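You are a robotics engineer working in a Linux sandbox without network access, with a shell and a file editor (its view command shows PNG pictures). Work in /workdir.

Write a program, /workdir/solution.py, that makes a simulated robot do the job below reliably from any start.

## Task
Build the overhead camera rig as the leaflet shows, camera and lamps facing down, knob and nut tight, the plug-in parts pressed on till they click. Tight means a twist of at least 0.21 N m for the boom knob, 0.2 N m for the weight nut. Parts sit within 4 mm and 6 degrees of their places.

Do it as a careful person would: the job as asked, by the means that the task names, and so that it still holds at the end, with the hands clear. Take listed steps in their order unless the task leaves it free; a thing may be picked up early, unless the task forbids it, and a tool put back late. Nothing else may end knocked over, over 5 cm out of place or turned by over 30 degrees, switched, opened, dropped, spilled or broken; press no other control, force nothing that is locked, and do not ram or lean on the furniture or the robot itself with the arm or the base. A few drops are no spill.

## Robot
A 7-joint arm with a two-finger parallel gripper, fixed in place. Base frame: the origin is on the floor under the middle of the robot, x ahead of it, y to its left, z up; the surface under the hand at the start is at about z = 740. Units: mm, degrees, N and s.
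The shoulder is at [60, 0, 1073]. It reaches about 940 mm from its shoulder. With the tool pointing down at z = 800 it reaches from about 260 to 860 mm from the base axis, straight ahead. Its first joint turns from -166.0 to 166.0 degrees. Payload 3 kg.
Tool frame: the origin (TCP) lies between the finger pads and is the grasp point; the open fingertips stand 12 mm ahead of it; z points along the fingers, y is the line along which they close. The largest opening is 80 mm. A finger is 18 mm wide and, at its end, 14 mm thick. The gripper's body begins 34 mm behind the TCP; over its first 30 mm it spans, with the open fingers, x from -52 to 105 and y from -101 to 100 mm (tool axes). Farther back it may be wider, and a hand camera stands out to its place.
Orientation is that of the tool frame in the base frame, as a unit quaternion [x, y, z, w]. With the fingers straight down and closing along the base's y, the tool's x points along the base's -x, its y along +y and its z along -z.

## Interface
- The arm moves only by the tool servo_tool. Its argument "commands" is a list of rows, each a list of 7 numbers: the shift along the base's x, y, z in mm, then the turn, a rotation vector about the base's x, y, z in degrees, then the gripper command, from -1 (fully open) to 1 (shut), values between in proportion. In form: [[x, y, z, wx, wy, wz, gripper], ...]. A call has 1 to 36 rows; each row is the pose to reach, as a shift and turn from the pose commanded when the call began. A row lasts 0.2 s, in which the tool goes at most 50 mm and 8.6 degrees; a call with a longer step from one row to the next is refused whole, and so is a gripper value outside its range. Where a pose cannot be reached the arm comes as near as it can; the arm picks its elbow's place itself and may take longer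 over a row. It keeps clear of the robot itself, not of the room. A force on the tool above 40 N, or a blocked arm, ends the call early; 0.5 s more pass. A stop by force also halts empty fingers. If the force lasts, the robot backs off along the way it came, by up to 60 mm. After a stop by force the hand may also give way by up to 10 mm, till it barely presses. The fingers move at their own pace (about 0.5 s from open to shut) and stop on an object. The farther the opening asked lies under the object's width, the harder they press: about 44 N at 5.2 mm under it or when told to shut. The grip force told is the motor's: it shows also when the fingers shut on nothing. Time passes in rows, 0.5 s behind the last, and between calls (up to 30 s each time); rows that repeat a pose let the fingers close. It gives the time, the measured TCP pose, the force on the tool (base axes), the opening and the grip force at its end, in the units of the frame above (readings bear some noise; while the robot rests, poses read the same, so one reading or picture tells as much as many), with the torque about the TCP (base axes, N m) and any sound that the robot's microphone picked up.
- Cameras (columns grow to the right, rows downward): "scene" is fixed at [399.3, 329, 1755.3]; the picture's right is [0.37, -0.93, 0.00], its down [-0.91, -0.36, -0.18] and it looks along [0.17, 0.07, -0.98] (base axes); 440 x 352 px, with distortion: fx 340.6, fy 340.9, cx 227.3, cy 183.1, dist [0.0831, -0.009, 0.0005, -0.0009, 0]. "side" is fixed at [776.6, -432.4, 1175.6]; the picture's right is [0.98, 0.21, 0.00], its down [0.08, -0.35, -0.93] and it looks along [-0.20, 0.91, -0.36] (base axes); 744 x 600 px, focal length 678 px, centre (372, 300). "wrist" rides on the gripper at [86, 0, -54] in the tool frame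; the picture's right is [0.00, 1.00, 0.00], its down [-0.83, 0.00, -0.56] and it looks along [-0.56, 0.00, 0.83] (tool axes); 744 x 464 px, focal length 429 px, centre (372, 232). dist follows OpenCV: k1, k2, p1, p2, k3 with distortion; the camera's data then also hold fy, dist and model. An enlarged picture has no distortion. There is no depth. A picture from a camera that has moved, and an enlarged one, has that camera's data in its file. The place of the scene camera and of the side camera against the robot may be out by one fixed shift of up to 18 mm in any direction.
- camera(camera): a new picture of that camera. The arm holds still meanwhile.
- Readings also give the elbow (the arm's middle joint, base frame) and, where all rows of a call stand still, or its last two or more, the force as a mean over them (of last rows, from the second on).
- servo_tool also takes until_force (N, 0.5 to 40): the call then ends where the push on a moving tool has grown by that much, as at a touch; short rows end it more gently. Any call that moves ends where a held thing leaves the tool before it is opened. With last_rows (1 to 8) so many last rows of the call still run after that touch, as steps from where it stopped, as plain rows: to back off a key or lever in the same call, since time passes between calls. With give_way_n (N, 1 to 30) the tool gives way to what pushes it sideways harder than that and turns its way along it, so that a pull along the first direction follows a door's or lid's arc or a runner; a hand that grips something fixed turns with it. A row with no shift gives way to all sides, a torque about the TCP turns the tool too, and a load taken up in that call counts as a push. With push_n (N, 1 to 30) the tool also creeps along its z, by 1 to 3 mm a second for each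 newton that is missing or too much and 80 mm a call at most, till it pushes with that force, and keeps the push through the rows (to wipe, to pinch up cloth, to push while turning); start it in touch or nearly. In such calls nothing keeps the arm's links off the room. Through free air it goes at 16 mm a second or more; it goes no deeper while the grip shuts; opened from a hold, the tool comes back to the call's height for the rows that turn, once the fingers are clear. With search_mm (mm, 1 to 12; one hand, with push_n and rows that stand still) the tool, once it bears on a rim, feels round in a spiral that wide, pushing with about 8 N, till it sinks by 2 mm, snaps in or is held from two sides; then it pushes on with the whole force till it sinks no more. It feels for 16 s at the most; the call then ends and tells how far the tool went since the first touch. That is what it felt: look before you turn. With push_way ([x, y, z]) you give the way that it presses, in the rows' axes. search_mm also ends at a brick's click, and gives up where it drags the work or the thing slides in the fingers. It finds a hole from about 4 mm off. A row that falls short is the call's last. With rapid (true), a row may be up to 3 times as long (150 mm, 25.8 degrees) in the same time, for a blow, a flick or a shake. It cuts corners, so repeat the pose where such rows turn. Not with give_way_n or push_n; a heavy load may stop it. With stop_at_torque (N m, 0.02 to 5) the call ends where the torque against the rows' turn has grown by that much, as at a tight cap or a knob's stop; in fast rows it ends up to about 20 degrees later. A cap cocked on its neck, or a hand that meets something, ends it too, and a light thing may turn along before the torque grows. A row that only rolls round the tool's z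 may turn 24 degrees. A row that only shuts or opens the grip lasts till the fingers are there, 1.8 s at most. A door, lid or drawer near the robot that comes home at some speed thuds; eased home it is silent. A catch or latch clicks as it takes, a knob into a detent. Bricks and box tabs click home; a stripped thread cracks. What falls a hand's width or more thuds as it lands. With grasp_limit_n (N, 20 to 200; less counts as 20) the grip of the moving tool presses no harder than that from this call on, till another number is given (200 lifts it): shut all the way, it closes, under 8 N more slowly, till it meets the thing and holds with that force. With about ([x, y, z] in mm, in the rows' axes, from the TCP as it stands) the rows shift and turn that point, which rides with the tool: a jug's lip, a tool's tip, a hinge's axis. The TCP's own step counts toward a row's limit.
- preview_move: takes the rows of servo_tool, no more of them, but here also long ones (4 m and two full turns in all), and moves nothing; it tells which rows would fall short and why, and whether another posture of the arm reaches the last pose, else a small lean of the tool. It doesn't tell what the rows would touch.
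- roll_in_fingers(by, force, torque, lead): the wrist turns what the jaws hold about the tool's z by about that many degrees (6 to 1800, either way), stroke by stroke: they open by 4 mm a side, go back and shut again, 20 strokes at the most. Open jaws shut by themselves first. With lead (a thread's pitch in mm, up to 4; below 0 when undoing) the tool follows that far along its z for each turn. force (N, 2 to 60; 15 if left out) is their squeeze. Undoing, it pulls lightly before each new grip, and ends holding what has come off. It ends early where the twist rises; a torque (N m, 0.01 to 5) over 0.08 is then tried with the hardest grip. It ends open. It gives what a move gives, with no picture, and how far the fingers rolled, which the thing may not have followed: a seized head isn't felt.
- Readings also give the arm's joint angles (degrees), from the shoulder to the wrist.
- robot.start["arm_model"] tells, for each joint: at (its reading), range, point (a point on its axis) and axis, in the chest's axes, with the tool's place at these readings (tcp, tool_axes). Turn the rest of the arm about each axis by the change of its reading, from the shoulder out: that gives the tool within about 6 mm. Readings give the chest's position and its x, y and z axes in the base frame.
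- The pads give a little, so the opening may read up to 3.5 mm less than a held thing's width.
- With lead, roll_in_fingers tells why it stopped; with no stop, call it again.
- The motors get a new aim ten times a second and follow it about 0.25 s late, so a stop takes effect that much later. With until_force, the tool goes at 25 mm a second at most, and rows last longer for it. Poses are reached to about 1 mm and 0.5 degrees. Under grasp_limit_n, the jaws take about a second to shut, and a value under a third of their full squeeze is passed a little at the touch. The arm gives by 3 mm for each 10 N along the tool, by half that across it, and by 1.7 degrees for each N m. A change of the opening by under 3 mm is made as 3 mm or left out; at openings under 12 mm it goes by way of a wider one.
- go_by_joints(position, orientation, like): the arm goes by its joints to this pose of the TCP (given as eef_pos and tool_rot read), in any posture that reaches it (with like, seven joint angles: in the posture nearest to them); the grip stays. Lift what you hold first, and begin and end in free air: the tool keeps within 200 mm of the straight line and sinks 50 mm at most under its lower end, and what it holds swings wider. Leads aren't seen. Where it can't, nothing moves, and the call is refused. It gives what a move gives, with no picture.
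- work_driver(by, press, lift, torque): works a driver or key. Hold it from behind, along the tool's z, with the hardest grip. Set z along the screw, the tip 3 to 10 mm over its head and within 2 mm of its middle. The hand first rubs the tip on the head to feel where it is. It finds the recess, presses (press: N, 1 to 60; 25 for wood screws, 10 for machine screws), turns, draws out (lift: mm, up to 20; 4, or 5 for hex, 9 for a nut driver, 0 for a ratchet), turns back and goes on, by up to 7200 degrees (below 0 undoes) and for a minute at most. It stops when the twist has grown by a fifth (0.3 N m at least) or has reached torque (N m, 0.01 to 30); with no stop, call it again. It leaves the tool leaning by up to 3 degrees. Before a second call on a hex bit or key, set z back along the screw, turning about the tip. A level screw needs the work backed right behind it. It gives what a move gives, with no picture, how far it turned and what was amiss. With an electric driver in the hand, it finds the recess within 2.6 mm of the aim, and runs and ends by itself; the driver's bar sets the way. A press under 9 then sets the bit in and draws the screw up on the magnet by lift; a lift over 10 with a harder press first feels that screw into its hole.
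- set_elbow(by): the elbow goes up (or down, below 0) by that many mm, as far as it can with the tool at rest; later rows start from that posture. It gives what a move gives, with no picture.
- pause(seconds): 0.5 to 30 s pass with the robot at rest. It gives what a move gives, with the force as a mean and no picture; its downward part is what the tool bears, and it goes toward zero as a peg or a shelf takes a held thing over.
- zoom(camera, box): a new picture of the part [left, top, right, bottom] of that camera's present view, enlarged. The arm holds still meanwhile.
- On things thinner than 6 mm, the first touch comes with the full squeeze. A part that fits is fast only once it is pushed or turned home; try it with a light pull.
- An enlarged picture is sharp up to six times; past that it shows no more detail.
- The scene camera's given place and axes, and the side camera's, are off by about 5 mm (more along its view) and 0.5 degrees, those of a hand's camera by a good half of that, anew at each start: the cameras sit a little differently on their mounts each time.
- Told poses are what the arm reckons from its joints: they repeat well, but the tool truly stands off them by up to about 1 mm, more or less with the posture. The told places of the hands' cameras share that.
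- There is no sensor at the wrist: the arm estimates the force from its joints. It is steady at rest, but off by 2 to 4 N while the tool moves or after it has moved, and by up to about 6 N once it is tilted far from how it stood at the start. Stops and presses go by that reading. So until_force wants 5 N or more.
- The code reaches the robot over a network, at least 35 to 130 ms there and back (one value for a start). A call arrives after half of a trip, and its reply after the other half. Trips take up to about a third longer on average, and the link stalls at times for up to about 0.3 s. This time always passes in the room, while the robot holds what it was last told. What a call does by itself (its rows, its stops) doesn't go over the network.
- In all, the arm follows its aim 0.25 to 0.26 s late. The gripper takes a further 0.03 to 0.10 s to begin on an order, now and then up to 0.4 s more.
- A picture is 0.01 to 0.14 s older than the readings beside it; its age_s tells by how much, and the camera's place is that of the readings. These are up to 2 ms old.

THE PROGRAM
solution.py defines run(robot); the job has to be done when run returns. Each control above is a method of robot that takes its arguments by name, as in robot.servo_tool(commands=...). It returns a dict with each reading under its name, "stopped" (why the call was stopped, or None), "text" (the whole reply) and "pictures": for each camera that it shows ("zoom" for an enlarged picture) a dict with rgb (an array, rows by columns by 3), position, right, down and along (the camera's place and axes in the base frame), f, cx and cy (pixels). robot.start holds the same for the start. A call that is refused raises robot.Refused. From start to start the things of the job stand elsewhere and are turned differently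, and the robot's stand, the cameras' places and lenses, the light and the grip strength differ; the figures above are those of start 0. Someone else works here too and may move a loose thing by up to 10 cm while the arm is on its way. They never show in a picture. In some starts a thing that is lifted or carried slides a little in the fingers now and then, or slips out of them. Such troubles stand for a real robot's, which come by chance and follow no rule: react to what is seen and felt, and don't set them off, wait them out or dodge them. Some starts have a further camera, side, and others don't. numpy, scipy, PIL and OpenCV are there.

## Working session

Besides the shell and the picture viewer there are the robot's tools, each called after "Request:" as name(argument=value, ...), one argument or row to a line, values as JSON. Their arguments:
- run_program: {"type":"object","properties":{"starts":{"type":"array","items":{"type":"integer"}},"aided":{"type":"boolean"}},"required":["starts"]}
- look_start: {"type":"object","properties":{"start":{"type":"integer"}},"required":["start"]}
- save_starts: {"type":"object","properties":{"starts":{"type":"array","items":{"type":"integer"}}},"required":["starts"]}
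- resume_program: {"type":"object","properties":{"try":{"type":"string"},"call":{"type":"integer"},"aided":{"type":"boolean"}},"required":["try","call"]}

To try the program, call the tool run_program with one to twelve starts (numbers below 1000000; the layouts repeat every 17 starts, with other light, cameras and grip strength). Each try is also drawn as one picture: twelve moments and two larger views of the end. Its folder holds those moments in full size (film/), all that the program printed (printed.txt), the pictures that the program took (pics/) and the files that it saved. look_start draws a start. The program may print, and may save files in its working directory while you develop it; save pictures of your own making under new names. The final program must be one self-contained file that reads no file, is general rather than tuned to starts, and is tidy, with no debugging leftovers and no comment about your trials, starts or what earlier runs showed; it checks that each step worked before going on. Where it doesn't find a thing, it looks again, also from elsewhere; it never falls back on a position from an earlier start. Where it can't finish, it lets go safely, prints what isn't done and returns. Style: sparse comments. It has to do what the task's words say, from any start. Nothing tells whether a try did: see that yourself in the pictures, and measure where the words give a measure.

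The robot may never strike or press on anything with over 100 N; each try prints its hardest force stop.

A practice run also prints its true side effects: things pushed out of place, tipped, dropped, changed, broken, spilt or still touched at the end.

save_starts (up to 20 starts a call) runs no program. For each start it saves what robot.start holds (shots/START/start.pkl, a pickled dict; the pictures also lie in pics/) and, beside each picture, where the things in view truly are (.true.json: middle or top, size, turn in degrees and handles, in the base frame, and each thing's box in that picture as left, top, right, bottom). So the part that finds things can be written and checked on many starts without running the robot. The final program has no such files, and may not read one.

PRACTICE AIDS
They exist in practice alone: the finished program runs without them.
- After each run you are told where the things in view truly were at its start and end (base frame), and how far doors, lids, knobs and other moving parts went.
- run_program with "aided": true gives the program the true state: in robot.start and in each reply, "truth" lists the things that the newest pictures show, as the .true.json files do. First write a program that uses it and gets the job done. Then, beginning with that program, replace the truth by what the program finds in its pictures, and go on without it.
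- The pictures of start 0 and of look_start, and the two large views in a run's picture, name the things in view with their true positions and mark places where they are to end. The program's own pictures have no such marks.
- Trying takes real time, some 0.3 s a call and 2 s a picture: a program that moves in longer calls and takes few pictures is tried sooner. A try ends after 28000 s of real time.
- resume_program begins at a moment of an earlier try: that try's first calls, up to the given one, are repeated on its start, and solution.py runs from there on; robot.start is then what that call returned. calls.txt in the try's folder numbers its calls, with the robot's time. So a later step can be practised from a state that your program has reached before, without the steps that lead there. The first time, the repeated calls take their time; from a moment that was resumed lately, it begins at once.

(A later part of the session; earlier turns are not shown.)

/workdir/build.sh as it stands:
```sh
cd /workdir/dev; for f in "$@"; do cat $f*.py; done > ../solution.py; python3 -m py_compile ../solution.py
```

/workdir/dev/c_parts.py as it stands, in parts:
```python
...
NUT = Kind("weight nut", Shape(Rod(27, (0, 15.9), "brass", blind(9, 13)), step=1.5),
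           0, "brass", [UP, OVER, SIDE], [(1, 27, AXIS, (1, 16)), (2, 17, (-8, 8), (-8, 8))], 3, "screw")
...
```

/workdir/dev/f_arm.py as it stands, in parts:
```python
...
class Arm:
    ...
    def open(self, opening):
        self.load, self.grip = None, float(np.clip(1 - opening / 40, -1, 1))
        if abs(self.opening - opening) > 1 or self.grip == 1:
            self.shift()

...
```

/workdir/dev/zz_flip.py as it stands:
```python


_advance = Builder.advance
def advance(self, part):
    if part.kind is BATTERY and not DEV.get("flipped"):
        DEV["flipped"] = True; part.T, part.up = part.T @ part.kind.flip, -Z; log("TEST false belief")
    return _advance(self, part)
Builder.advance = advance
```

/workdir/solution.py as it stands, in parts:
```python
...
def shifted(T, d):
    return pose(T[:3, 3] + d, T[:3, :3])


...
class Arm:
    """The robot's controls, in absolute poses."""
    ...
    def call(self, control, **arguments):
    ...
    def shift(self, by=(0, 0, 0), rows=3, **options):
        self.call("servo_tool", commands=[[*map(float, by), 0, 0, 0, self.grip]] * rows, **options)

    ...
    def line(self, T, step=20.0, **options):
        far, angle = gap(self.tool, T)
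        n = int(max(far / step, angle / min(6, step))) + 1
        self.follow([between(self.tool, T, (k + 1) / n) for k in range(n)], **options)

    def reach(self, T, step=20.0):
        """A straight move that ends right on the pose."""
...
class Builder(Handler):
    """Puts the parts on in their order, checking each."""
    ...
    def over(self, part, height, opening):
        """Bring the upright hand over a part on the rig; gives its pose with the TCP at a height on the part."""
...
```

View /tmp/m.png

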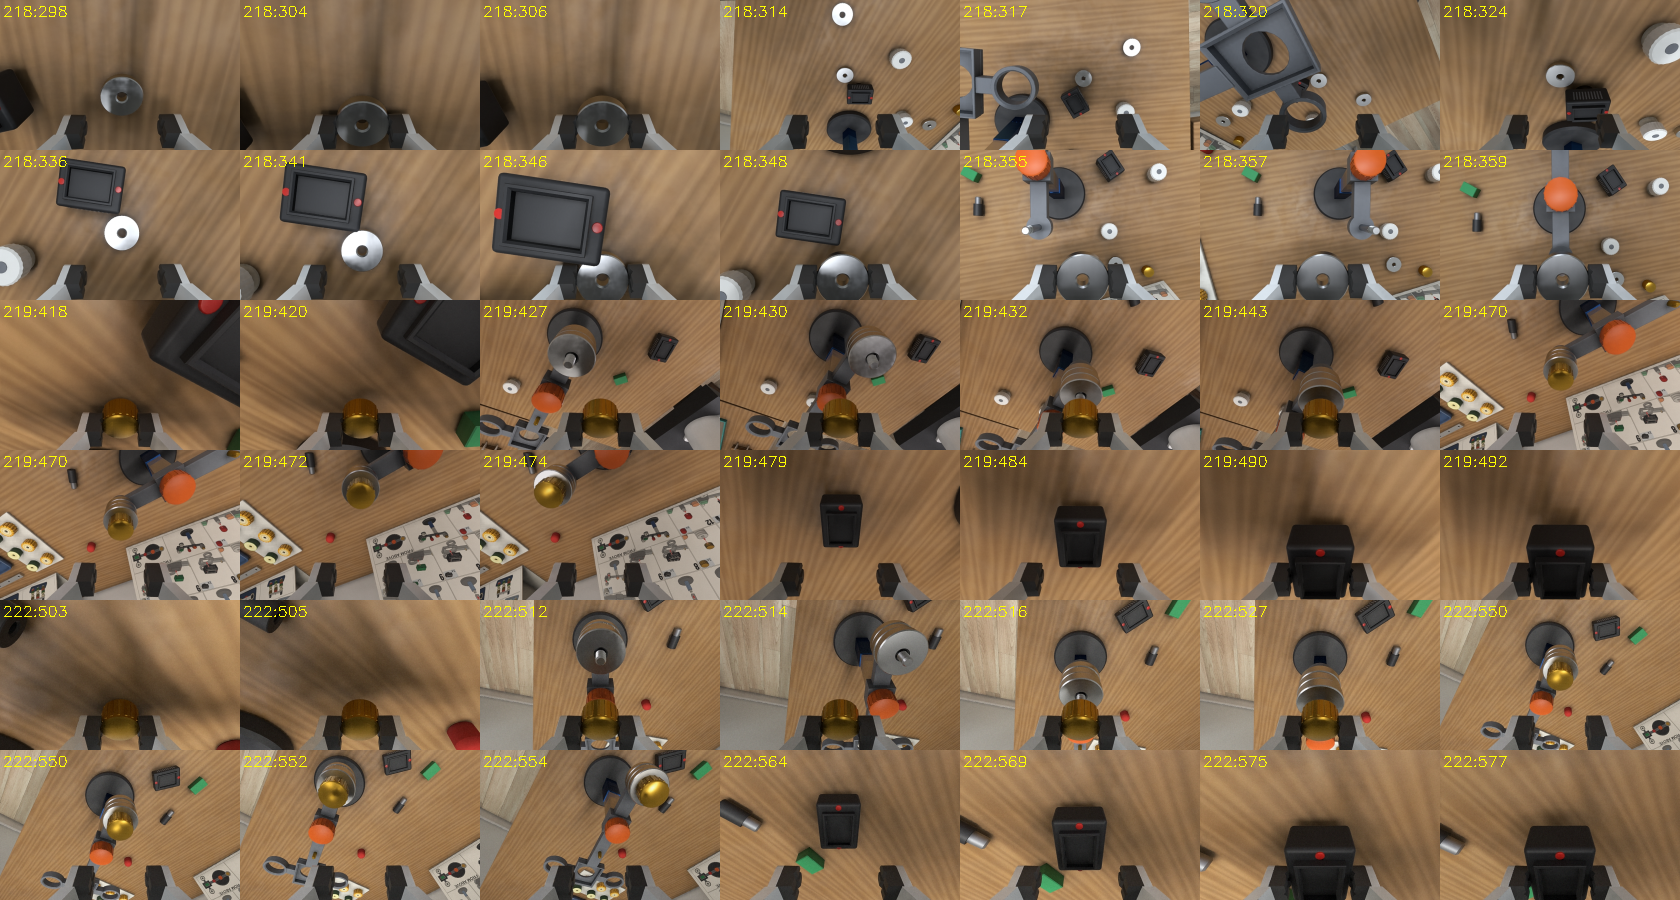

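```bash
cd /workdir && grep -nE "roll|threaded|judge nut" runs/043_start205/log.txt | cut -c1-420 | tail -18; cat dev/z_dev.py; for r in 039 040 042 043; do for d in runs/${r}_*; do n=$(grep -c roll_in $d/calls.txt); [ $n -gt 6 ] && echo $d $n; done; done; for d in runs/041_* runs/031_* runs/030_* runs/029_*; do n=$(grep -c roll_in $d/calls.txt); [ $n -gt 6 ] && echo $d $n; done
```

```text
99:495|61 threaded True [0.6 0.  7.3] 0.5
100:564|61 roll None [ 0.2  0.4 21.1]  960.0
101:630|61 roll None [ 0.1  0.4 18.1]  900.0
102:667|61   reply the twist at the wrist rose to the torque asked for None [-1.   1.  -0.6] ['persist', 'advance', 'advance', 'put_on', 'screw_down', 'roll']
103:667|61 roll the twist at the wrist rose to the torque asked for [ 0.3  0.5 17. ]  290.0
157:941|102 threaded True [-1.2 -0.1  7.2] 0.2
158:1004|102 roll None [ 0.5 -0.1 20. ]  940.0
159:1068|102 roll None [ 0.1 -0.8 17.4]  900.0
160:1115|102   reply the twist at the wrist rose to the torque asked for None [-0.2  1.3 -1.9] ['persist', 'advance', 'advance', 'put_on', 'screw_down', 'roll']
161:1115|102 roll the twist at the wrist rose to the torque asked for [ 0.6 -0.7 16.2]  322.0


import pickle, time, traceback
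from PIL import Image
np.set_printoptions(precision=1, suppress=True, linewidth=200)
LOG = open("log.txt", "w")
DEV = dict(n=0, t=0, job=None, truth={})
def log(*a): print(f"{DEV['t']:.0f}|{DEV['n']}", *a, file=LOG, flush=True)
_note, _look, _init, _run = Arm.note, Scout.look, Scout.__init__, run
def note(self, reply):
    _note(self, reply); DEV["t"] = reply["time"]; DEV["tail"] = reply.get("fingers rolled"); DEV["text"] = " ".join(str(reply.get("text", ""))[:330].split())
    if reply.get("heard") or self.stopped and "as much as was asked" not in self.stopped: log("  reply", str(self.stopped)[:120], reply.get("heard"), self.force, [f.name for f in traceback.extract_stack()[-8:-2]])
def look(self):
    v = _look(self); DEV["n"] += 1; name = f"v{DEV['n']:03d}"
    Image.fromarray(v.rgb).save(name + ".jpg", quality=97)
    L = self.arm.load
    pickle.dump(dict(f=v.f, cx=v.centre[0] + .5, cy=v.centre[1] + .5, tool=v.tool, mount=v.mount, opening=self.arm.opening, q=self.arm.q,
        load=L and (L.kind.name, L.hold), parts=[(p.T, p.built) for p in self.parts], table=self.bench.height, flags=[(p.perched, p.fast, 0) for p in self.parts]), open(name + ".pkl", "wb"))
    return v
def init(self, robot): _init(self, robot); DEV["job"] = self
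Arm.note, Scout.look, Scout.__init__ = note, look, init
def run(robot):
    try: _run(robot)
    except Exception: log(traceback.format_exc()); print("CRASH", traceback.format_exc()[-300:])
    pickle.dump({k: v for k, v in vars(DEV["job"].bench).items() if k != "boards"}, open("bench.pkl", "wb"))
    log("END cpu", round(time.process_time()))
runs/039_start191 9
runs/043_start206 9
runs/041_start211 9
runs/031_start175 8
runs/030_start155 9
runs/030_start157 7
runs/029_start141 7
```

```bash
cd /workdir && for d in 043_start206 039_start191 030_start155 030_start157 029_start141; do echo == $d; grep -E " roll |threaded|judge nut|judge knob|fetch nut|grip nut" runs/$d/log.txt | cut -c1-200; done
```

```text
== 043_start206
320|47 threaded True [1.2 0.3 7.2] 0.6
388|47 roll None [ 0.1 -0.3 18.8]  980.0
454|47 roll None [ 0.5  0.1 15.8]  900.0
492|47 roll the twist at the wrist rose to the torque asked for [ 0.5 -0.7 14.8]  270.0
735|88 threaded True [0.8 0.1 7.5] 0.2
806|88 roll None [-0.7 -0.8 18.7]  1190.0
870|88 roll None [-0.2  0.3 15.6]  880.0
943|88 roll None [ 0.   0.6 16.1]  900.0
1017|88 roll None [-0.2  0.7 16.1]  900.0
1092|88 roll None [-0.7 -1.1 15.9]  900.0
1145|91 roll the twist at the wrist rose to the torque asked for [-0.3 -0.7 16.2]  292.0
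== 039_start191
421|57 threaded True [ 1.1 -0.3  7.3] 0.4
490|57 roll None [ 0.3 -0.7 18.6]  920.0
556|57 roll None [ 0.1  0.5 15.4]  900.0
594|57 roll the twist at the wrist rose to the torque asked for [-0.2  0.4 14.3]  322.0
881|98 threaded True [ 1.4 -0.3  7.4] 0.1
949|98 roll None [-0.   0.3 17.8]  1080.0
1013|98 roll None [-1.3  0.1 14.6]  900.0
1097|98 roll the grip shut on nothing [ 0.2  1.7 17.8]  764.0
1197|104 roll None [ 0.2 -0.2 14.8]  920.0
1269|104 roll None [-0.4 -0.7 15.3]  900.0
1343|104 roll the twist at the wrist rose to the torque asked for [ 4.1 -2.2 23.6]  636.0
== 030_start155
523|61 roll None [ 0.1  0.8 19.8]  1040.0
588|61 roll None [ 0.4  1.8 16.9]  900.0
625|61 roll the twist at the wrist rose to the torque asked for [-0.3  1.  15.6]  234.0
927|101 roll None [ 0.7  1.5 20.3]  1050.0
988|101 roll None [ 0.1  1.  17.9]  900.0
1058|101 roll None [ 0.6  1.7 17.4]  900.0
1131|101 roll None [ 0.2  1.3 16.3]  900.0
1194|101 roll None [ 0.7  0.4 16.4]  740.0
1283|102 roll the twist at the wrist rose to the torque asked for [-0.6 -0.5 14. ]  780.0
== 030_start157
491|56 roll None [-1.2 -0.9 19.5]  1060.0
558|56 roll None [-0.7 -0.8 15.4]  900.0
595|56 roll the twist at the wrist rose to the torque asked for [-0.8 -0.5 14.5]  208.0
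942|96 roll None [-1.  -0.9 19. ]  1080.0
1007|96 roll None [-0.6 -0.7 16.6]  900.0
1078|96 roll None [-0.5 -0.8 14.9]  900.0
1139|96 roll the twist at the wrist rose to the torque asked for [-1.1  0.2 16.8]  429.0
== 029_start141
461|45 roll None [-0.9  0.5 23.6]  920.0
527|45 roll None [-0.5  1.1 18.9]  900.0
566|45 roll the twist at the wrist rose to the torque asked for [-0.7  0.5 18.1]  322.0
920|85 roll None [-0.6  2.8 17. ]  1090.0
984|85 roll None [-0.9  2.2 13.7]  890.0
1056|85 roll None [-0.3  2.6 13.7]  900.0
1110|85 roll the twist at the wrist rose to the torque asked for [-0.4  2.6 16. ]  500.0
```

```bash
cd /workdir && sed -n 1,125p dev/f_arm.py; ls shots/0/pics 2>/dev/null | head; python3 - <<'E'
import json,glob
f=sorted(glob.glob('/workdir/shots/*/pics/*.true.json'))[0]; j=json.load(open(f)); print(f, type(j)); print(json.dumps(j)[:900])
E
```

```text
class Trouble(Exception):
    """A step did not go as planned."""


class NoWay(Trouble):
    """A move was not begun."""


class NoPlan(Trouble):
    """No move is known that would help."""


@dataclasses.dataclass
class Load:
    """A held part; hold is the tool's pose in the part's frame."""

    kind: Kind
    hold: np.ndarray
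    width: float
    astray: bool = False


def camera_of(picture):
    axes = np.c_[picture["right"], picture["down"], picture["along"]]
    return pose(picture["position"], Rotation.from_matrix(axes).as_matrix())


class Arm:
    """The robot's controls, in absolute poses."""

    def __init__(self, robot):
        self.robot, self.chain, self.load, self.sounds = robot, Chain(robot.start), None, ""
        self.note(robot.start)
        self.grip = float(np.clip(1 - self.opening / 40, -1, 1))
        self.mount = inv(self.tool) @ camera_of(robot.start["pictures"]["wrist"])
        self.told_axes = self.mount[:3, :3]

    def note(self, reply):
        self.tool = pose(reply["eef_pos"], Rotation.from_quat(reply["tool_rot"]).as_matrix())
        self.q, self.opening, self.squeeze = np.array(reply["joint angles"]), reply["opening"], reply["finger_force"]
        self.force, self.stopped = np.array(reply.get("mean force", reply["contact_force"])), reply.get("stopped")
        self.sounds += str(reply.get("heard", ""))

    def call(self, control, **arguments):
        try:
            self.note(getattr(self.robot, control)(**arguments))
        except self.robot.Refused as refusal:
            raise NoWay(f"{control} was refused: {refusal}") from None
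        if self.load and (self.opening < self.load.width - 9 or self.squeeze < 1):
            name, self.load = self.load.kind.name, None
            raise Trouble(f"the {name} slipped out of the fingers")

    def shift(self, by=(0, 0, 0), rows=3, **options):
        self.call("servo_tool", commands=[[*map(float, by), 0, 0, 0, self.grip]] * rows, **options)

    def follow(self, poses, **options):
        """Go through the poses, one a row; only a call with options may be stopped."""
        while poses:
            turned = np.array([gap(self.tool, T)[1] for T in poses[:34]] + [180])
            count = max(1, np.argmax(turned > 150))
            now, poses = poses[:count], poses[count:]
            rows = [[*(T[:3, 3] - self.tool[:3, 3]), *rotvec(T @ inv(self.tool)), self.grip] for T in now]
            self.call("servo_tool", commands=np.array(rows + rows[-1:] * 2).tolist(), **options)
            if self.stopped and options:
                return
            if self.stopped:
                raise Trouble(f"the arm was stopped: {self.stopped}")

    def line(self, T, step=20.0, **options):
        far, angle = gap(self.tool, T)
        n = int(max(far / step, angle / min(6, step))) + 1
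        self.follow([between(self.tool, T, (k + 1) / n) for k in range(n)], **options)

    def reach(self, T, step=20.0):
        """A straight move that ends right on the pose."""
        for _ in range(3):
            self.line(T, step)
            far, angle = gap(self.tool, T)
            if far < 0.25 and angle < 0.3:
                return
        if far > 1.5 or angle > 1.5:
            raise Trouble("the arm does not reach its aim")

    def swing(self, start, end, speed):
        """Go along a straight line in the joints, starting and ending gently, and bring the elbow after."""
        for n in itertools.count(2):
            shares = np.arange(n + 1) / n
            shares = 0.4 * shares + 0.3 * (1 - np.cos(np.pi * shares))
            poses = [self.chain.forward(start + s * (end - start))[0] for s in shares]
            if np.all(np.array([gap(*pair) for pair in zip(poses, poses[1:])]) / speed < (42, 7.5)):
                break
        self.follow(poses[1:])
        if np.abs(self.q - end).max() > 10:
            place, turned = self.tool[:3, 3].tolist(), Rotation.from_matrix(self.tool[:3, :3]).as_quat().tolist()
            with contextlib.suppress(NoWay):
                self.call("go_by_joints", position=place, orientation=turned, like=end.tolist())
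            if np.abs(self.q - end).max() > 10:  # DEV
                log("elbow off", self.q.round(), end.round())  # DEV

    def open(self, opening):
        self.load, self.grip = None, float(np.clip(1 - opening / 40, -1, 1))
        if abs(self.opening - opening) > 1 or self.grip == 1:
            self.shift()

    def roll(self, by, lead, torque):
        self.call("roll_in_fingers", by=by, force=30, torque=torque, lead=lead)
        self.grip = float(np.clip(1 - self.opening / 40, -1, 1))

    def look(self):
        picture = self.robot.camera(camera="wrist")["pictures"]["wrist"]
        tool = pose(self.tool[:3, 3], camera_of(picture)[:3, :3] @ self.told_axes.T)
        return View(picture, tool, self.mount, [(fingers(round(self.opening)), tool)])
000_scene.json
000_scene.png
000_scene.true.json
000_side.json
000_side.png
000_side.true.json
000_wrist.json
000_wrist.png
000_wrist.true.json
/workdir/shots/0/pics/000_scene.true.json <class 'dict'>
{"time_s": 0.0, "things": [{"name": "rig base", "centre": [610.0, 363.0, 761.0], "size": [130.0, 130.0, 42.0], "yaw": -45.0, "tilt": 0, "foot_top_z": [740.0, 782.0], "box": [218, 154, 261, 197]}, {"name": "boom arm", "centre": [815.0, 332.0, 768.0], "size": [254.0, 167.0, 56.0], "yaw": -47.0, "tilt": 0, "foot_top_z": [740.0, 796.0], "box": [234, 83, 315, 137]}, {"name": "counterweight", "centre": [401.0, 604.0, 745.0], "size": [40.0, 38.0, 10.0], "yaw": -43.0, "tilt": 0, "foot_top_z": [740.0, 750.0], "box": [130, 204, 145, 218]}, {"name": "counterweight", "centre": [596.0, 619.0, 745.0], "size": [40.0, 38.0, 10.0], "yaw": -94.0, "tilt": 0, "foot_top_z": [740.0, 750.0], "box": [152, 143, 166, 156]}, {"name": "counterweight", "centre": [702.0, 201.0, 745.0], "size": [40.0, 38.0, 10.0], "yaw": -93.0, "tilt": 0, "foot_top_z":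 [740.0, 750.0], "box": [293, 160, 307, 174]}, {"name": "small came
```

```bash
cd /workdir && mv dev/zz_flip.py dev/y_flip.py && cat > dev/zz_tight.py <<'E'


_note2 = Arm.note
def note2(self, reply):
    _note2(self, reply); DEV["torque"] = np.array(reply["ft_torque"])
Arm.note = note2
def truth_of(arm, name):
    r = arm.robot.camera(camera="scene"); t = r.get("truth") or []
    t = t.get("things", t) if isinstance(t, dict) else t
    return [(x["centre"], x["yaw"]) for x in t if isinstance(x, dict) and x.get("name") in (name, "boom arm")]
_roll = Arm.roll
def roll(self, by, lead, torque):
    _roll(self, by, lead, torque); log("ROLLTEXT", DEV["text"][:260]); log("TRUE", truth_of(self, "weight nut"))
Arm.roll = roll
_inspect = Builder.inspect
def inspect(self, part):
    _inspect(self, part)
    if part.kind is NUT and part.built:
        arm = self.arm
        for p, name in ((part, "weight nut"),):
            tool = self.over(p, 15.5, p.kind.grips[0][1] + 12); arm.reach(tool, 5)
            log("TIGHT before", truth_of(arm, name)); arm.open(0); arm.shift(); zero = DEV["torque"][2]; seen = []
            for k in range(25):
                arm.call("servo_tool", commands=[[0, 0, 0, 0, 0, -1.0, 1]] * 3); seen.append(round(float(DEV["torque"][2] - zero), 2))
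                if abs(seen[-1]) > 0.25: break
            log("TIGHT forward", seen, truth_of(arm, name)); seen = []
            for k in range(30):
                arm.call("servo_tool", commands=[[0, 0, 0, 0, 0, 1.5, 1]] * 3); seen.append(round(float(DEV["torque"][2] - zero), 2))
            log("TIGHT back", seen, truth_of(arm, name))
            arm.open(40); arm.line(shifted(arm.tool, 60 * Z), 10)
        raise RuntimeError("test over")
Builder.inspect = inspect
E
grep -n "^NUT\|^KNOB" -A2 dev/c_parts.py; sh build.sh a_ b_ c_ d_k e_ f_ g_ h_ i_ j_ k_ z_d zz_ && tail -5 solution.py
```

```text
80:KNOB = Kind("boom knob", Shape(Rod(33, (0, 17), "orange", blind(9, 14)), step=1.5),
81-            0, "orange", [UP, OVER, SIDE], [(1, 33, AXIS, (1, 17)), (2, 18, (-10, 10), (-10, 10))], 3, "screw")
82-WEIGHT = Kind("counterweight", Shape(
--
86:NUT = Kind("weight nut", Shape(Rod(27, (0, 15.9), "brass", blind(9, 13)), step=1.5),
87-           0, "brass", [UP, OVER, SIDE], [(1, 27, AXIS, (1, 16)), (2, 17, (-8, 8), (-8, 8))], 3, "screw")
88-CAMERA = Kind("camera", Shape(
                arm.call("servo_tool", commands=[[0, 0, 0, 0, 0, 1.5, 1]] * 3); seen.append(round(float(DEV["torque"][2] - zero), 2))
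            log("TIGHT back", seen, truth_of(arm, name))
            arm.open(40); arm.line(shifted(arm.tool, 60 * Z), 10)
        raise RuntimeError("test over")
Builder.inspect = inspect
```

Request:
run_program(
  starts=[219,222,206,211,191,155],
  aided=true,
)

```text
start 219: the program ran to its end; ended at 1088 s after 486 calls; force stops 0; side effects: none; picture: runs/045_start219/film.png
truly, at the start (base frame, mm): rig base middle [638.0, -75.0, 761.0], turned -90.0 degrees; boom arm middle [758.0, -202.0, 768.0], turned -90.0 degrees; counterweight middle [567.0, 40.0, 745.0], turned 58.0 degrees; counterweight middle [490.0, 60.0, 745.0], turned -79.0 degrees; counterweight middle [790.0, 50.0, 745.0], turned -165.0 degrees; small camera middle [451.0, -163.0, 761.0], turned -74.0 degrees; puck lamp middle [604.0, 132.0, 755.0], turned -33.0 degrees; puck lamp middle [738.0, 147.0, 755.0], turned -34.0 degrees; thick pole middle [702.0, 24.0, 753.0], turned 131.0 degrees; thin pole middle [687.0, 248.0, 796.0], turned -92.0 degrees; boom knob middle [690.0, -420.0, 749.0], turned 9.0 degrees; weight nut middle [533.0, -145.0, 748.0], turned 105.0 degrees; camera battery middle [476.0, -31.0, 749.0], turned 53.0 degrees; plug-in microphone middle [586.0, -257.0, 750.0], turned -34.0 degrees; foam windshield middle [792.0, -361.0, 755.0], turned -7.0 degrees
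truly, at the end (base frame, mm): rig base middle [638.0, -75.0, 761.0], turned -90.0 degrees; boom arm middle [638.0, -34.0, 953.0], turned 90.0 degrees; counterweight middle [637.0, -146.0, 944.0], turned 148.0 degrees; counterweight middle [637.0, -145.0, 964.0], turned 13.0 degrees; counterweight middle [637.0, -146.0, 954.0], turned 105.0 degrees; small camera middle [451.0, -163.0, 761.0], turned -74.0 degrees; puck lamp middle [604.0, 132.0, 755.0], turned -33.0 degrees; puck lamp middle [738.0, 147.0, 755.0], turned -34.0 degrees; thick pole middle [638.0, -76.0, 813.0], turned -90.0 degrees; thin pole middle [638.0, -76.0, 902.0], turned 0.0 degrees; boom knob middle [638.0, -76.0, 954.0], turned 87.0 degrees; weight nut middle [637.0, -146.0, 978.0], turned -2.0 degrees; camera battery middle [476.0, -31.0, 749.0], turned 53.0 degrees; plug-in microphone middle [586.0, -257.0, 750.0], turned -34.0 degrees; foam windshield middle [792.0, -361.0, 755.0], turned -7.0 degrees
Stopped: test over.
Not done: camera, battery, lamp, lamp, microphone, windshield

start 222: the program ran to its end; ended at 1135 s after 552 calls; force stops 0; side effects: none; picture: runs/045_start222/film.png
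truly, at the start (base frame, mm): rig base middle [646.0, 520.0, 761.0], turned 152.0 degrees; boom arm middle [822.0, 324.0, 768.0], turned -44.0 degrees; counterweight middle [432.0, 587.0, 745.0], turned -31.0 degrees; counterweight middle [448.0, 473.0, 745.0], turned -50.0 degrees; counterweight middle [374.0, 450.0, 745.0], turned -141.0 degrees; small camera middle [502.0, 247.0, 761.0], turned -83.0 degrees; puck lamp middle [382.0, 543.0, 755.0], turned -32.0 degrees; puck lamp middle [582.0, 647.0, 755.0], turned 13.0 degrees; thick pole middle [348.0, 351.0, 753.0], turned -34.0 degrees; thin pole middle [499.0, 565.0, 796.0], turned -51.0 degrees; boom knob middle [762.0, 174.0, 749.0], turned 107.0 degrees; weight nut middle [687.0, 184.0, 748.0], turned -127.0 degrees; camera battery middle [535.0, 333.0, 749.0], turned 133.0 degrees; plug-in microphone middle [659.0, 63.0, 750.0], turned -88.0 degrees; foam windshield middle [797.0, 131.0, 755.0], turned -125.0 degrees
truly, at the end (base frame, mm): rig base middle [721.0, -53.0, 761.0], turned -165.0 degrees; boom arm middle [710.0, -12.0, 953.0], turned 105.0 degrees; counterweight middle [739.0, -121.0, 964.0], turned 17.0 degrees; counterweight middle [739.0, -120.0, 944.0], turned -155.0 degrees; counterweight middle [740.0, -120.0, 954.0], turned 115.0 degrees; small camera middle [502.0, 247.0, 761.0], turned -83.0 degrees; puck lamp middle [382.0, 543.0, 755.0], turned -32.0 degrees; puck lamp middle [582.0, 647.0, 755.0], turned 13.0 degrees; thick pole middle [721.0, -53.0, 813.0], turned -74.0 degrees; thin pole middle [721.0, -53.0, 902.0], turned -74.0 degrees; boom knob middle [721.0, -53.0, 954.0], turned -54.0 degrees; weight nut middle [740.0, -121.0, 978.0], turned 72.0 degrees;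 camera battery middle [535.0, 333.0, 749.0], turned 133.0 degrees; plug-in microphone middle [600.0, 265.0, 750.0], turned -124.0 degrees; foam windshield middle [797.0, 131.0, 755.0], turned -125.0 degrees
Stopped: test over.
Not done: camera, battery, lamp, lamp, microphone, windshield

start 206: the program ran to its end; ended at 955 s after 445 calls; force stops 0; side effects: none; picture: runs/045_start206/film.png
truly, at the start (base frame, mm): rig base middle [638.0, -125.0, 761.0], turned -90.0 degrees; boom arm middle [758.0, -252.0, 768.0], turned -90.0 degrees; counterweight middle [622.0, -336.0, 745.0], turned 76.0 degrees; counterweight middle [702.0, -3.0, 745.0], turned 15.0 degrees; counterweight middle [783.0, 28.0, 745.0], turned -11.0 degrees; small camera middle [410.0, -385.0, 761.0], turned -18.0 degrees; puck lamp middle [605.0, -11.0, 755.0], turned 35.0 degrees; puck lamp middle [537.0, 163.0, 755.0], turned 64.0 degrees; thick pole middle [532.0, -73.0, 753.0], turned 83.0 degrees; thin pole middle [868.0, 106.0, 796.0], turned -92.0 degrees; boom knob middle [677.0, 110.0, 749.0], turned -116.0 degrees; weight nut middle [545.0, 57.0, 748.0], turned 34.0 degrees; camera battery middle [804.0, -81.0, 749.0], turned 124.0 degrees; plug-in microphone middle [561.0, -270.0, 750.0], turned 14.0 degrees; foam windshield middle [514.0, -409.0, 755.0], turned 153.0 degrees
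truly, at the end (base frame, mm): rig base middle [638.0, -124.0, 761.0], turned -90.0 degrees; boom arm middle [597.0, -124.0, 953.0], turned 180.0 degrees; counterweight middle [709.0, -124.0, 964.0], turned 130.0 degrees; counterweight middle [709.0, -124.0, 944.0], turned 1.0 degrees; counterweight middle [708.0, -124.0, 954.0], turned -10.0 degrees; small camera middle [410.0, -385.0, 761.0], turned -18.0 degrees; puck lamp middle [605.0, -11.0, 755.0], turned 35.0 degrees; puck lamp middle [537.0, 163.0, 755.0], turned 64.0 degrees; thick pole middle [638.0, -124.0, 813.0], turned -90.0 degrees; thin pole middle [639.0, -124.0, 902.0], turned 90.0 degrees; boom knob middle [639.0, -124.0, 954.0], turned -158.0 degrees; weight nut middle [709.0, -124.0, 978.0], turned 52.0 degrees; camera battery middle [804.0, -81.0, 749.0], turned 124.0 degrees; plug-in microphone middle [561.0, -270.0, 750.0], turned 14.0 degrees; foam windshield middle [514.0, -409.0, 755.0], turned 153.0 degrees
Stopped: test over.
Not done: camera, battery, lamp, lamp, microphone, windshield

start 211: the program ran to its end; ended at 1672 s after 748 calls; force stops 0; side effects: none; picture: runs/045_start211/film.png
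truly, at the start (base frame, mm): rig base middle [588.0, 286.0, 761.0], turned 51.0 degrees; boom arm middle [810.0, 354.0, 768.0], turned -47.0 degrees; counterweight middle [418.0, 192.0, 745.0], turned 39.0 degrees; counterweight middle [483.0, 384.0, 745.0], turned 114.0 degrees; counterweight middle [671.0, 472.0, 745.0], turned 4.0 degrees; small camera middle [845.0, 37.0, 761.0], turned -11.0 degrees; puck lamp middle [417.0, 558.0, 755.0], turned -48.0 degrees; puck lamp middle [394.0, 490.0, 755.0], turned -163.0 degrees; thick pole middle [583.0, 539.0, 753.0], turned -164.0 degrees; thin pole middle [474.0, 587.0, 796.0], turned -76.0 degrees; boom knob middle [926.0, 167.0, 749.0], turned 86.0 degrees; weight nut middle [324.0, 358.0, 748.0], turned -71.0 degrees; camera battery middle [800.0, 162.0, 749.0], turned -172.0 degrees; plug-in microphone middle [607.0, 111.0, 750.0], turned -90.0 degrees; foam windshield middle [647.0, 194.0, 755.0], turned -68.0 degrees
truly, at the end (base frame, mm): rig base middle [587.0, 286.0, 761.0], turned 51.0 degrees; boom arm middle [613.0, 318.0, 953.0], turned 51.0 degrees; counterweight middle [544.0, 231.0, 954.0], turned -15.0 degrees; counterweight middle [544.0, 231.0, 944.0], turned 107.0 degrees; counterweight middle [543.0, 231.0, 964.0], turned 162.0 degrees; small camera middle [845.0, 37.0, 761.0], turned -11.0 degrees; puck lamp middle [417.0, 558.0, 755.0], turned -48.0 degrees; puck lamp middle [394.0, 490.0, 755.0], turned -163.0 degrees; thick pole middle [587.0, 286.0, 813.0], turned -39.0 degrees; thin pole middle [587.0, 285.0, 902.0], turned -39.0 degrees; boom knob middle [587.0, 285.0, 954.0], turned 12.0 degrees; weight nut middle [543.0, 231.0, 978.0], turned 40.0 degrees; camera battery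 middle [753.0, 193.0, 749.0], turned -111.0 degrees; plug-in microphone middle [607.0, 111.0, 750.0], turned -90.0 degrees; foam windshield middle [647.0, 194.0, 755.0], turned -68.0 degrees
Stopped: test over.
Not done: camera, battery, lamp, lamp, microphone, windshield

start 191: the program ran to its end; ended at 1175 s after 549 calls; force stops 0; side effects: none; picture: runs/045_start191/film.png
truly, at the start (base frame, mm): rig base middle [626.0, -127.0, 761.0], turned -91.0 degrees; boom arm middle [766.0, -260.0, 768.0], turned -91.0 degrees; counterweight middle [462.0, -72.0, 745.0], turned 123.0 degrees; counterweight middle [454.0, 23.0, 745.0], turned -17.0 degrees; counterweight middle [610.0, 7.0, 745.0], turned -135.0 degrees; small camera middle [670.0, -476.0, 761.0], turned 96.0 degrees; puck lamp middle [536.0, 62.0, 755.0], turned -100.0 degrees; puck lamp middle [699.0, 125.0, 755.0], turned -5.0 degrees; thick pole middle [414.0, 126.0, 753.0], turned -44.0 degrees; thin pole middle [619.0, 130.0, 796.0], turned -63.0 degrees; boom knob middle [493.0, -142.0, 749.0], turned 93.0 degrees; weight nut middle [777.0, -49.0, 748.0], turned -4.0 degrees; camera battery middle [589.0, -246.0, 749.0], turned 80.0 degrees; plug-in microphone middle [559.0, -392.0, 750.0], turned 135.0 degrees; foam windshield middle [834.0, -425.0, 755.0], turned -26.0 degrees
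truly, at the end (base frame, mm): rig base middle [626.0, -127.0, 761.0], turned -91.0 degrees; boom arm middle [585.0, -127.0, 953.0], turned 180.0 degrees; counterweight middle [697.0, -127.0, 954.0], turned 47.0 degrees; counterweight middle [697.0, -127.0, 964.0], turned 178.0 degrees; counterweight middle [697.0, -127.0, 944.0], turned -170.0 degrees; small camera middle [670.0, -476.0, 761.0], turned 96.0 degrees; puck lamp middle [536.0, 62.0, 755.0], turned -100.0 degrees; puck lamp middle [699.0, 125.0, 755.0], turned -5.0 degrees; thick pole middle [626.0, -127.0, 813.0], turned -90.0 degrees; thin pole middle [626.0, -127.0, 902.0], turned 180.0 degrees; boom knob middle [627.0, -127.0, 954.0], turned -63.0 degrees; weight nut middle [697.0, -128.0, 978.0], turned -168.0 degrees; camera battery middle [589.0, -246.0, 749.0], turned 80.0 degrees; plug-in microphone middle [559.0, -392.0, 750.0], turned 135.0 degrees; foam windshield middle [352.0, -507.0, 755.0], turned 124.0 degrees
Stopped: test over.
Not done: camera, battery, lamp, lamp, microphone, windshield

start 155: the program ran to its end; ended at 1312 s after 543 calls; force stops 0; side effects: none; picture: runs/045_start155/film.png
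truly, at the start (base frame, mm): rig base middle [638.0, -125.0, 761.0], turned -90.0 degrees; boom arm middle [758.0, -252.0, 768.0], turned -90.0 degrees; counterweight middle [622.0, -336.0, 745.0], turned 76.0 degrees; counterweight middle [702.0, -3.0, 745.0], turned 15.0 degrees; counterweight middle [783.0, 28.0, 745.0], turned -11.0 degrees; small camera middle [410.0, -385.0, 761.0], turned -18.0 degrees; puck lamp middle [605.0, -11.0, 755.0], turned 35.0 degrees; puck lamp middle [537.0, 163.0, 755.0], turned 64.0 degrees; thick pole middle [532.0, -73.0, 753.0], turned 83.0 degrees; thin pole middle [868.0, 106.0, 796.0], turned -92.0 degrees; boom knob middle [677.0, 110.0, 749.0], turned -116.0 degrees; weight nut middle [545.0, 57.0, 748.0], turned 34.0 degrees; camera battery middle [804.0, -81.0, 749.0], turned 124.0 degrees; plug-in microphone middle [561.0, -270.0, 750.0], turned 14.0 degrees; foam windshield middle [514.0, -409.0, 755.0], turned 153.0 degrees
truly, at the end (base frame, mm): rig base middle [640.0, -123.0, 761.0], turned -90.0 degrees; boom arm middle [598.0, -123.0, 953.0], turned 179.0 degrees; counterweight middle [710.0, -124.0, 964.0], turned 91.0 degrees; counterweight middle [709.0, -124.0, 944.0], turned 153.0 degrees; counterweight middle [710.0, -124.0, 954.0], turned 18.0 degrees; small camera middle [410.0, -385.0, 761.0], turned -18.0 degrees; puck lamp middle [605.0, -11.0, 755.0], turned 35.0 degrees; puck lamp middle [537.0, 163.0, 755.0], turned 64.0 degrees; thick pole middle [640.0, -123.0, 813.0], turned -90.0 degrees; thin pole middle [640.0, -123.0, 902.0], turned 90.0 degrees; boom knob middle [640.0, -123.0, 954.0], turned 52.0 degrees; weight nut middle [710.0, -124.0, 978.0], turned -2.0 degrees; camera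 battery middle [804.0, -81.0, 749.0], turned 124.0 degrees; plug-in microphone middle [561.0, -270.0, 750.0], turned 14.0 degrees; foam windshield middle [514.0, -409.0, 755.0], turned 153.0 degrees
Stopped: test over.
Not done: camera, battery, lamp, lamp, microphone, windshield
```

```bash
cd /workdir && cp final_v3.py solution.py; for s in 219 222 206 211 191 155; do echo == $s; awk '/fetch weight nut|fetch nut/{f=1} f' runs/045_start$s/log.txt | grep -E " roll |TRUE|TIGHT" | cut -c1-330; done; grep ROLLTEXT runs/045_start155/log.txt | cut -c1-300
```

```text
== 219
896|88 TRUE [([638.0, -34.0, 953.0], 89.0), ([637.0, -146.0, 982.0], 130.0)]
896|88 roll None [-0.5 -0.2 20.1]  920.0
960|88 TRUE [([638.0, -34.0, 953.0], 89.0), ([637.0, -146.0, 979.0], -50.0)]
960|88 roll None [-0.5 -1.1 17.1]  900.0
1022|88 TRUE [([638.0, -34.0, 953.0], 90.0), ([637.0, -146.0, 978.0], -39.0)]
1022|88 roll the twist at the wrist rose to the torque asked for [-0.2 -0.4 16.1]  568.0
1037|91 TIGHT before [([638.0, -34.0, 953.0], 90.0), ([637.0, -146.0, 978.0], -39.0)]
1041|91 TIGHT forward [0.28] [([638.0, -34.0, 953.0], 89.0), ([637.0, -146.0, 978.0], -39.0)]
1078|91 TIGHT back [-0.29, -0.27, -0.17, -0.19, -0.18, -0.27, -0.3, -0.19, -0.19, -0.21, -0.24, -0.25, -0.24, -0.19, -0.17, -0.18, -0.11, -0.09, -0.03, -0.04, -0.04, -0.04, -0.08, -0.05, -0.02, -0.01, -0.09, -0.06, -0.06, -0.1] [([638.0, -34.0, 953.0], 90.0), ([637.0, -146.0, 978.0], -2.0)]
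== 222
964|102 TRUE [([710.0, -12.0, 953.0], 105.0), ([740.0, -121.0, 981.0], 0.0)]
964|102 roll None [-0.1  0.1 19.9]  1130.0
1028|102 TRUE [([710.0, -12.0, 953.0], 105.0), ([740.0, -121.0, 978.0], 179.0)]
1028|102 roll None [ 0.   0.2 16.8]  900.0
1068|102 TRUE [([710.0, -12.0, 953.0], 105.0), ([740.0, -121.0, 978.0], 45.0)]
1068|102 roll the twist at the wrist rose to the torque asked for [-0.4  0.1 17.1]  206.0
1083|105 TIGHT before [([710.0, -12.0, 953.0], 105.0), ([740.0, -121.0, 978.0], 45.0)]
1089|105 TIGHT forward [0.23, 0.24, 0.3] [([710.0, -12.0, 953.0], 105.0), ([739.0, -121.0, 978.0], 44.0)]
1124|105 TIGHT back [-0.18, -0.04, 0.05, -0.09, -0.09, 0.02, 0.1, 0.17, 0.07, -0.04, -0.07, -0.1, -0.1, 0.02, -0.07, -0.09, -0.08, -0.01, 0.06, 0.15, 0.0, 0.12, 0.1, 0.06, 0.0, 0.0, 0.06, 0.07, 0.14, 0.09] [([710.0, -12.0, 953.0], 105.0), ([740.0, -121.0, 978.0], 72.0)]
== 206
783|88 TRUE [([597.0, -124.0, 953.0], 180.0), ([709.0, -124.0, 982.0], 160.0)]
783|88 roll None [ 0.2  0.1 20.5]  940.0
844|88 TRUE [([597.0, -124.0, 953.0], 180.0), ([709.0, -124.0, 979.0], -19.0)]
844|88 roll None [ 0.8 -0.2 17.3]  900.0
885|88 TRUE [([597.0, -124.0, 953.0], 180.0), ([709.0, -124.0, 978.0], 11.0)]
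885|88 roll the twist at the wrist rose to the torque asked for [ 0.6  0.2 16.6]  340.0
901|91 TIGHT before [([597.0, -124.0, 953.0], 180.0), ([709.0, -124.0, 978.0], 11.0)]
910|91 TIGHT forward [0.14, 0.11, 0.15, 0.16, 0.29] [([597.0, -123.0, 953.0], 180.0), ([709.0, -124.0, 978.0], 10.0)]
946|91 TIGHT back [-0.18, -0.24, -0.27, -0.24, -0.23, -0.24, -0.18, -0.17, -0.15, -0.18, -0.12, -0.08, 0.0, -0.05, -0.08, -0.1, -0.07, -0.07, -0.13, -0.15, -0.13, -0.16, -0.11, -0.12, -0.15, -0.09, -0.13, -0.04, -0.04, -0.03] [([597.0, -124.0, 953.0], 180.0), ([709.0, -124.0, 978.0], 52.0)]
== 211
1501|144 TRUE [([613.0, 318.0, 953.0], 51.0), ([543.0, 231.0, 982.0], 55.0)]
1501|144 roll None [ 0.2 -0.1 18.6]  1050.0
1565|144 TRUE [([613.0, 318.0, 953.0], 51.0), ([543.0, 231.0, 978.0], -126.0)]
1565|144 roll None [ 0.5 -0.  14.1]  900.0
1604|144 TRUE [([613.0, 318.0, 953.0], 51.0), ([543.0, 231.0, 978.0], 2.0)]
1604|144 roll the twist at the wrist rose to the torque asked for [-0.  -0.  14.6]  272.0
1624|147 TIGHT before [([613.0, 318.0, 953.0], 51.0), ([543.0, 231.0, 978.0], 2.0)]
1628|147 TIGHT forward [0.31] [([614.0, 318.0, 953.0], 51.0), ([543.0, 231.0, 978.0], 1.0)]
1663|147 TIGHT back [-0.16, -0.19, -0.17, -0.18, -0.22, -0.36, -0.34, -0.27, -0.22, -0.18, -0.19, -0.14, -0.2, -0.16, -0.25, -0.2, -0.24, -0.14, -0.17, -0.07, -0.09, -0.11, 0.02, -0.04, -0.17, 0.01, 0.0, -0.07, -0.19, -0.14] [([613.0, 318.0, 953.0], 51.0), ([543.0, 231.0, 978.0], 40.0)]
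== 191
989|106 TRUE [([585.0, -127.0, 953.0], 180.0), ([697.0, -128.0, 981.0], 163.0)]
989|106 roll None [-1.   0.4 20.4]  1080.0
1055|106 TRUE [([585.0, -127.0, 953.0], 180.0), ([697.0, -128.0, 978.0], -18.0)]
1055|106 roll None [-0.4  0.2 17.9]  900.0
1109|106 TRUE [([585.0, -127.0, 953.0], 180.0), ([697.0, -128.0, 978.0], 151.0)]
1109|106 roll the twist at the wrist rose to the torque asked for [-1.3  0.8 17.1]  476.0
1125|109 TIGHT before [([585.0, -127.0, 953.0], 180.0), ([697.0, -128.0, 978.0], 151.0)]
1130|109 TIGHT forward [0.2, 0.28] [([585.0, -127.0, 953.0], 180.0), ([697.0, -128.0, 978.0], 150.0)]
1167|109 TIGHT back [-0.19, -0.1, -0.15, -0.19, -0.16, -0.13, -0.15, -0.14, -0.03, 0.0, 0.07, 0.06, 0.0, 0.01, 0.0, 0.0, 0.06, 0.1, 0.05, 0.03, -0.09, -0.05, -0.03, 0.02, 0.09, 0.03, 0.09, 0.03, 0.09, 0.06] [([585.0, -127.0, 953.0], 180.0), ([697.0, -128.0, 978.0], -168.0)]
== 155
905|103 TRUE [([596.0, -125.0, 953.0], 180.0), ([708.0, -126.0, 982.0], 165.0)]
905|103 roll None [-0.  -0.4 19.3]  920.0
967|103 TRUE [([596.0, -125.0, 953.0], 180.0), ([708.0, -126.0, 979.0], -12.0)]
967|103 roll None [-0.3 -0.4 16.4]  900.0
1037|103 TRUE [([596.0, -125.0, 953.0], 179.0), ([708.0, -126.0, 978.0], -6.0)]
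1037|103 roll None [ 0.7 -1.7 16.3]  900.0
1110|103 TRUE [([596.0, -124.0, 953.0], 179.0), ([708.0, -126.0, 978.0], -8.0)]
1110|103 roll None [-0.7 -1.4 16.4]  900.0
1180|103 TRUE [([596.0, -124.0, 953.0], 179.0), ([708.0, -126.0, 978.0], -10.0)]
1180|103 roll None [-0.5 -0.3 16.1]  900.0
1247|106 TRUE [([598.0, -123.0, 953.0], 179.0), ([710.0, -124.0, 978.0], -10.0)]
1247|106 roll the twist at the wrist rose to the torque asked for [ 0.6  0.6 18.9]  419.0
1263|109 TIGHT before [([598.0, -123.0, 953.0], 179.0), ([710.0, -124.0, 978.0], -10.0)]
1266|109 TIGHT forward [0.26] [([598.0, -123.0, 953.0], 179.0), ([710.0, -124.0, 978.0], -11.0)]
1301|109 TIGHT back [-0.23, -0.24, -0.25, -0.16, -0.23, -0.3, -0.29, -0.22, -0.24, -0.29, -0.21, -0.32, -0.28, -0.22, -0.26, -0.11, -0.16, -0.13, -0.17, -0.19, -0.03, -0.07, -0.17, -0.24, -0.27, -0.38, -0.44, -0.56, -0.52, -0.41] [([598.0, -123.0, 953.0], 180.0), ([710.0, -124.0, 978.0], -2.0)]
452|55 ROLLTEXT time: 452.1 eef_pos: [638.0, -124.5, 965.4] tool_rot: [0.867, 0.498, 0.003, 0.001] contact_force: [-2.3, 2.1, -0.2] mean force: [-2.0, 2.16, -0.18] ft_torque: [-0.17, -0.14, -0.14] opening: 48.6 finger_force: 0.0 joint angles: [6.0, 14.9, -19.0, 116.5, 6.4, 49
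517|55 ROLLTEXT time: 517.0 eef_pos: [638.1, -124.8, 961.3] tool_rot: [0.868, 0.497, -0.005, -0.004] contact_force: [-1.7, 1.5, -2.2] mean force: [-1.56, 1.68, -2.11] ft_torque: [-0.21, -0.29, -0.06] opening: 48.6 finger_force: 0.1 joint angles: [5.1, 15.7, -18.1, 115.7, 6.2,
545|55 ROLLTEXT time: 544.7 eef_pos: [638.6, -125.1, 962.6] tool_rot: [0.111, 0.994, -0.002, -0.003] contact_force: [-1.6, 1.0, -1.4] mean force: [-1.6, 0.93, -1.3] ft_torque: [-0.21, -0.36, -0.03] opening: 49.4 finger_force: 0.1 joint angles: [-6.5, 14.8, -5.9, 115.9, 1.6, 4
905|103 ROLLTEXT time: 904.6 eef_pos: [708.2, -126.0, 988.6] tool_rot: [0.823, 0.568, -0.006, -0.002] contact_force: [-2.0, 2.0, -1.0] mean force: [-2.06, 2.1, -0.99] ft_torque: [-0.4, -0.32, -0.13] opening: 41.0 finger_force: 0.0 joint angles: [1.7, 24.8, -14.6, 97.4, 6.6, 59
967|103 ROLLTEXT time: 967.4 eef_pos: [707.9, -126.0, 985.7] tool_rot: [0.83, 0.558, -0.002, 0.002] contact_force: [0.0, 1.9, 0.1] mean force: [0.33, 1.75, 0.02] ft_torque: [-0.13, -0.1, -0.2] opening: 41.0 finger_force: 0.1 joint angles: [4.7, 25.0, -18.0, 98.3, 8.5, 58.2, 95
1037|103 ROLLTEXT time: 1037.3 eef_pos: [708.9, -127.3, 985.6] tool_rot: [0.807, 0.59, -0.001, -0.001] contact_force: [-0.6, 1.8, -0.5] mean force: [-1.06, 1.67, -0.16] ft_torque: [-0.21, -0.16, 0.08] opening: 41.0 finger_force: 0.0 joint angles: [6.8, 25.6, -20.6, 97.8, 10.4, 
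1110|103 ROLLTEXT time: 1110.5 eef_pos: [707.5, -127.0, 985.7] tool_rot: [0.806, 0.591, -0.002, 0.002] contact_force: [-0.7, 2.6, -0.2] mean force: [-0.43, 2.44, -0.15] ft_torque: [-0.29, -0.13, 0.12] opening: 39.9 finger_force: 0.2 joint angles: [5.6, 25.0, -19.1, 98.4, 9.0, 5
1180|103 ROLLTEXT time: 1179.9 eef_pos: [707.7, -125.9, 985.4] tool_rot: [0.803, 0.596, -0.002, 0.004] contact_force: [1.5, 2.2, -1.1] mean force: [1.25, 2.4, -1.06] ft_torque: [-0.19, 0.0, 0.03] opening: 41.0 finger_force: 0.0 joint angles: [5.2, 24.9, -18.4, 98.6, 8.5, 57.8, 
1247|106 ROLLTEXT time: 1246.8 eef_pos: [708.8, -125.5, 988.5] tool_rot: [-0.401, 0.916, 0.003, 0.006] contact_force: [-0.2, 0.4, -1.8] mean force: [-0.37, 0.56, -1.89] ft_torque: [-0.25, -0.24, -0.1] opening: 40.7 finger_force: 0.0 joint angles: [-20.9, 24.1, 11.2, 98.5, -4.6,
```

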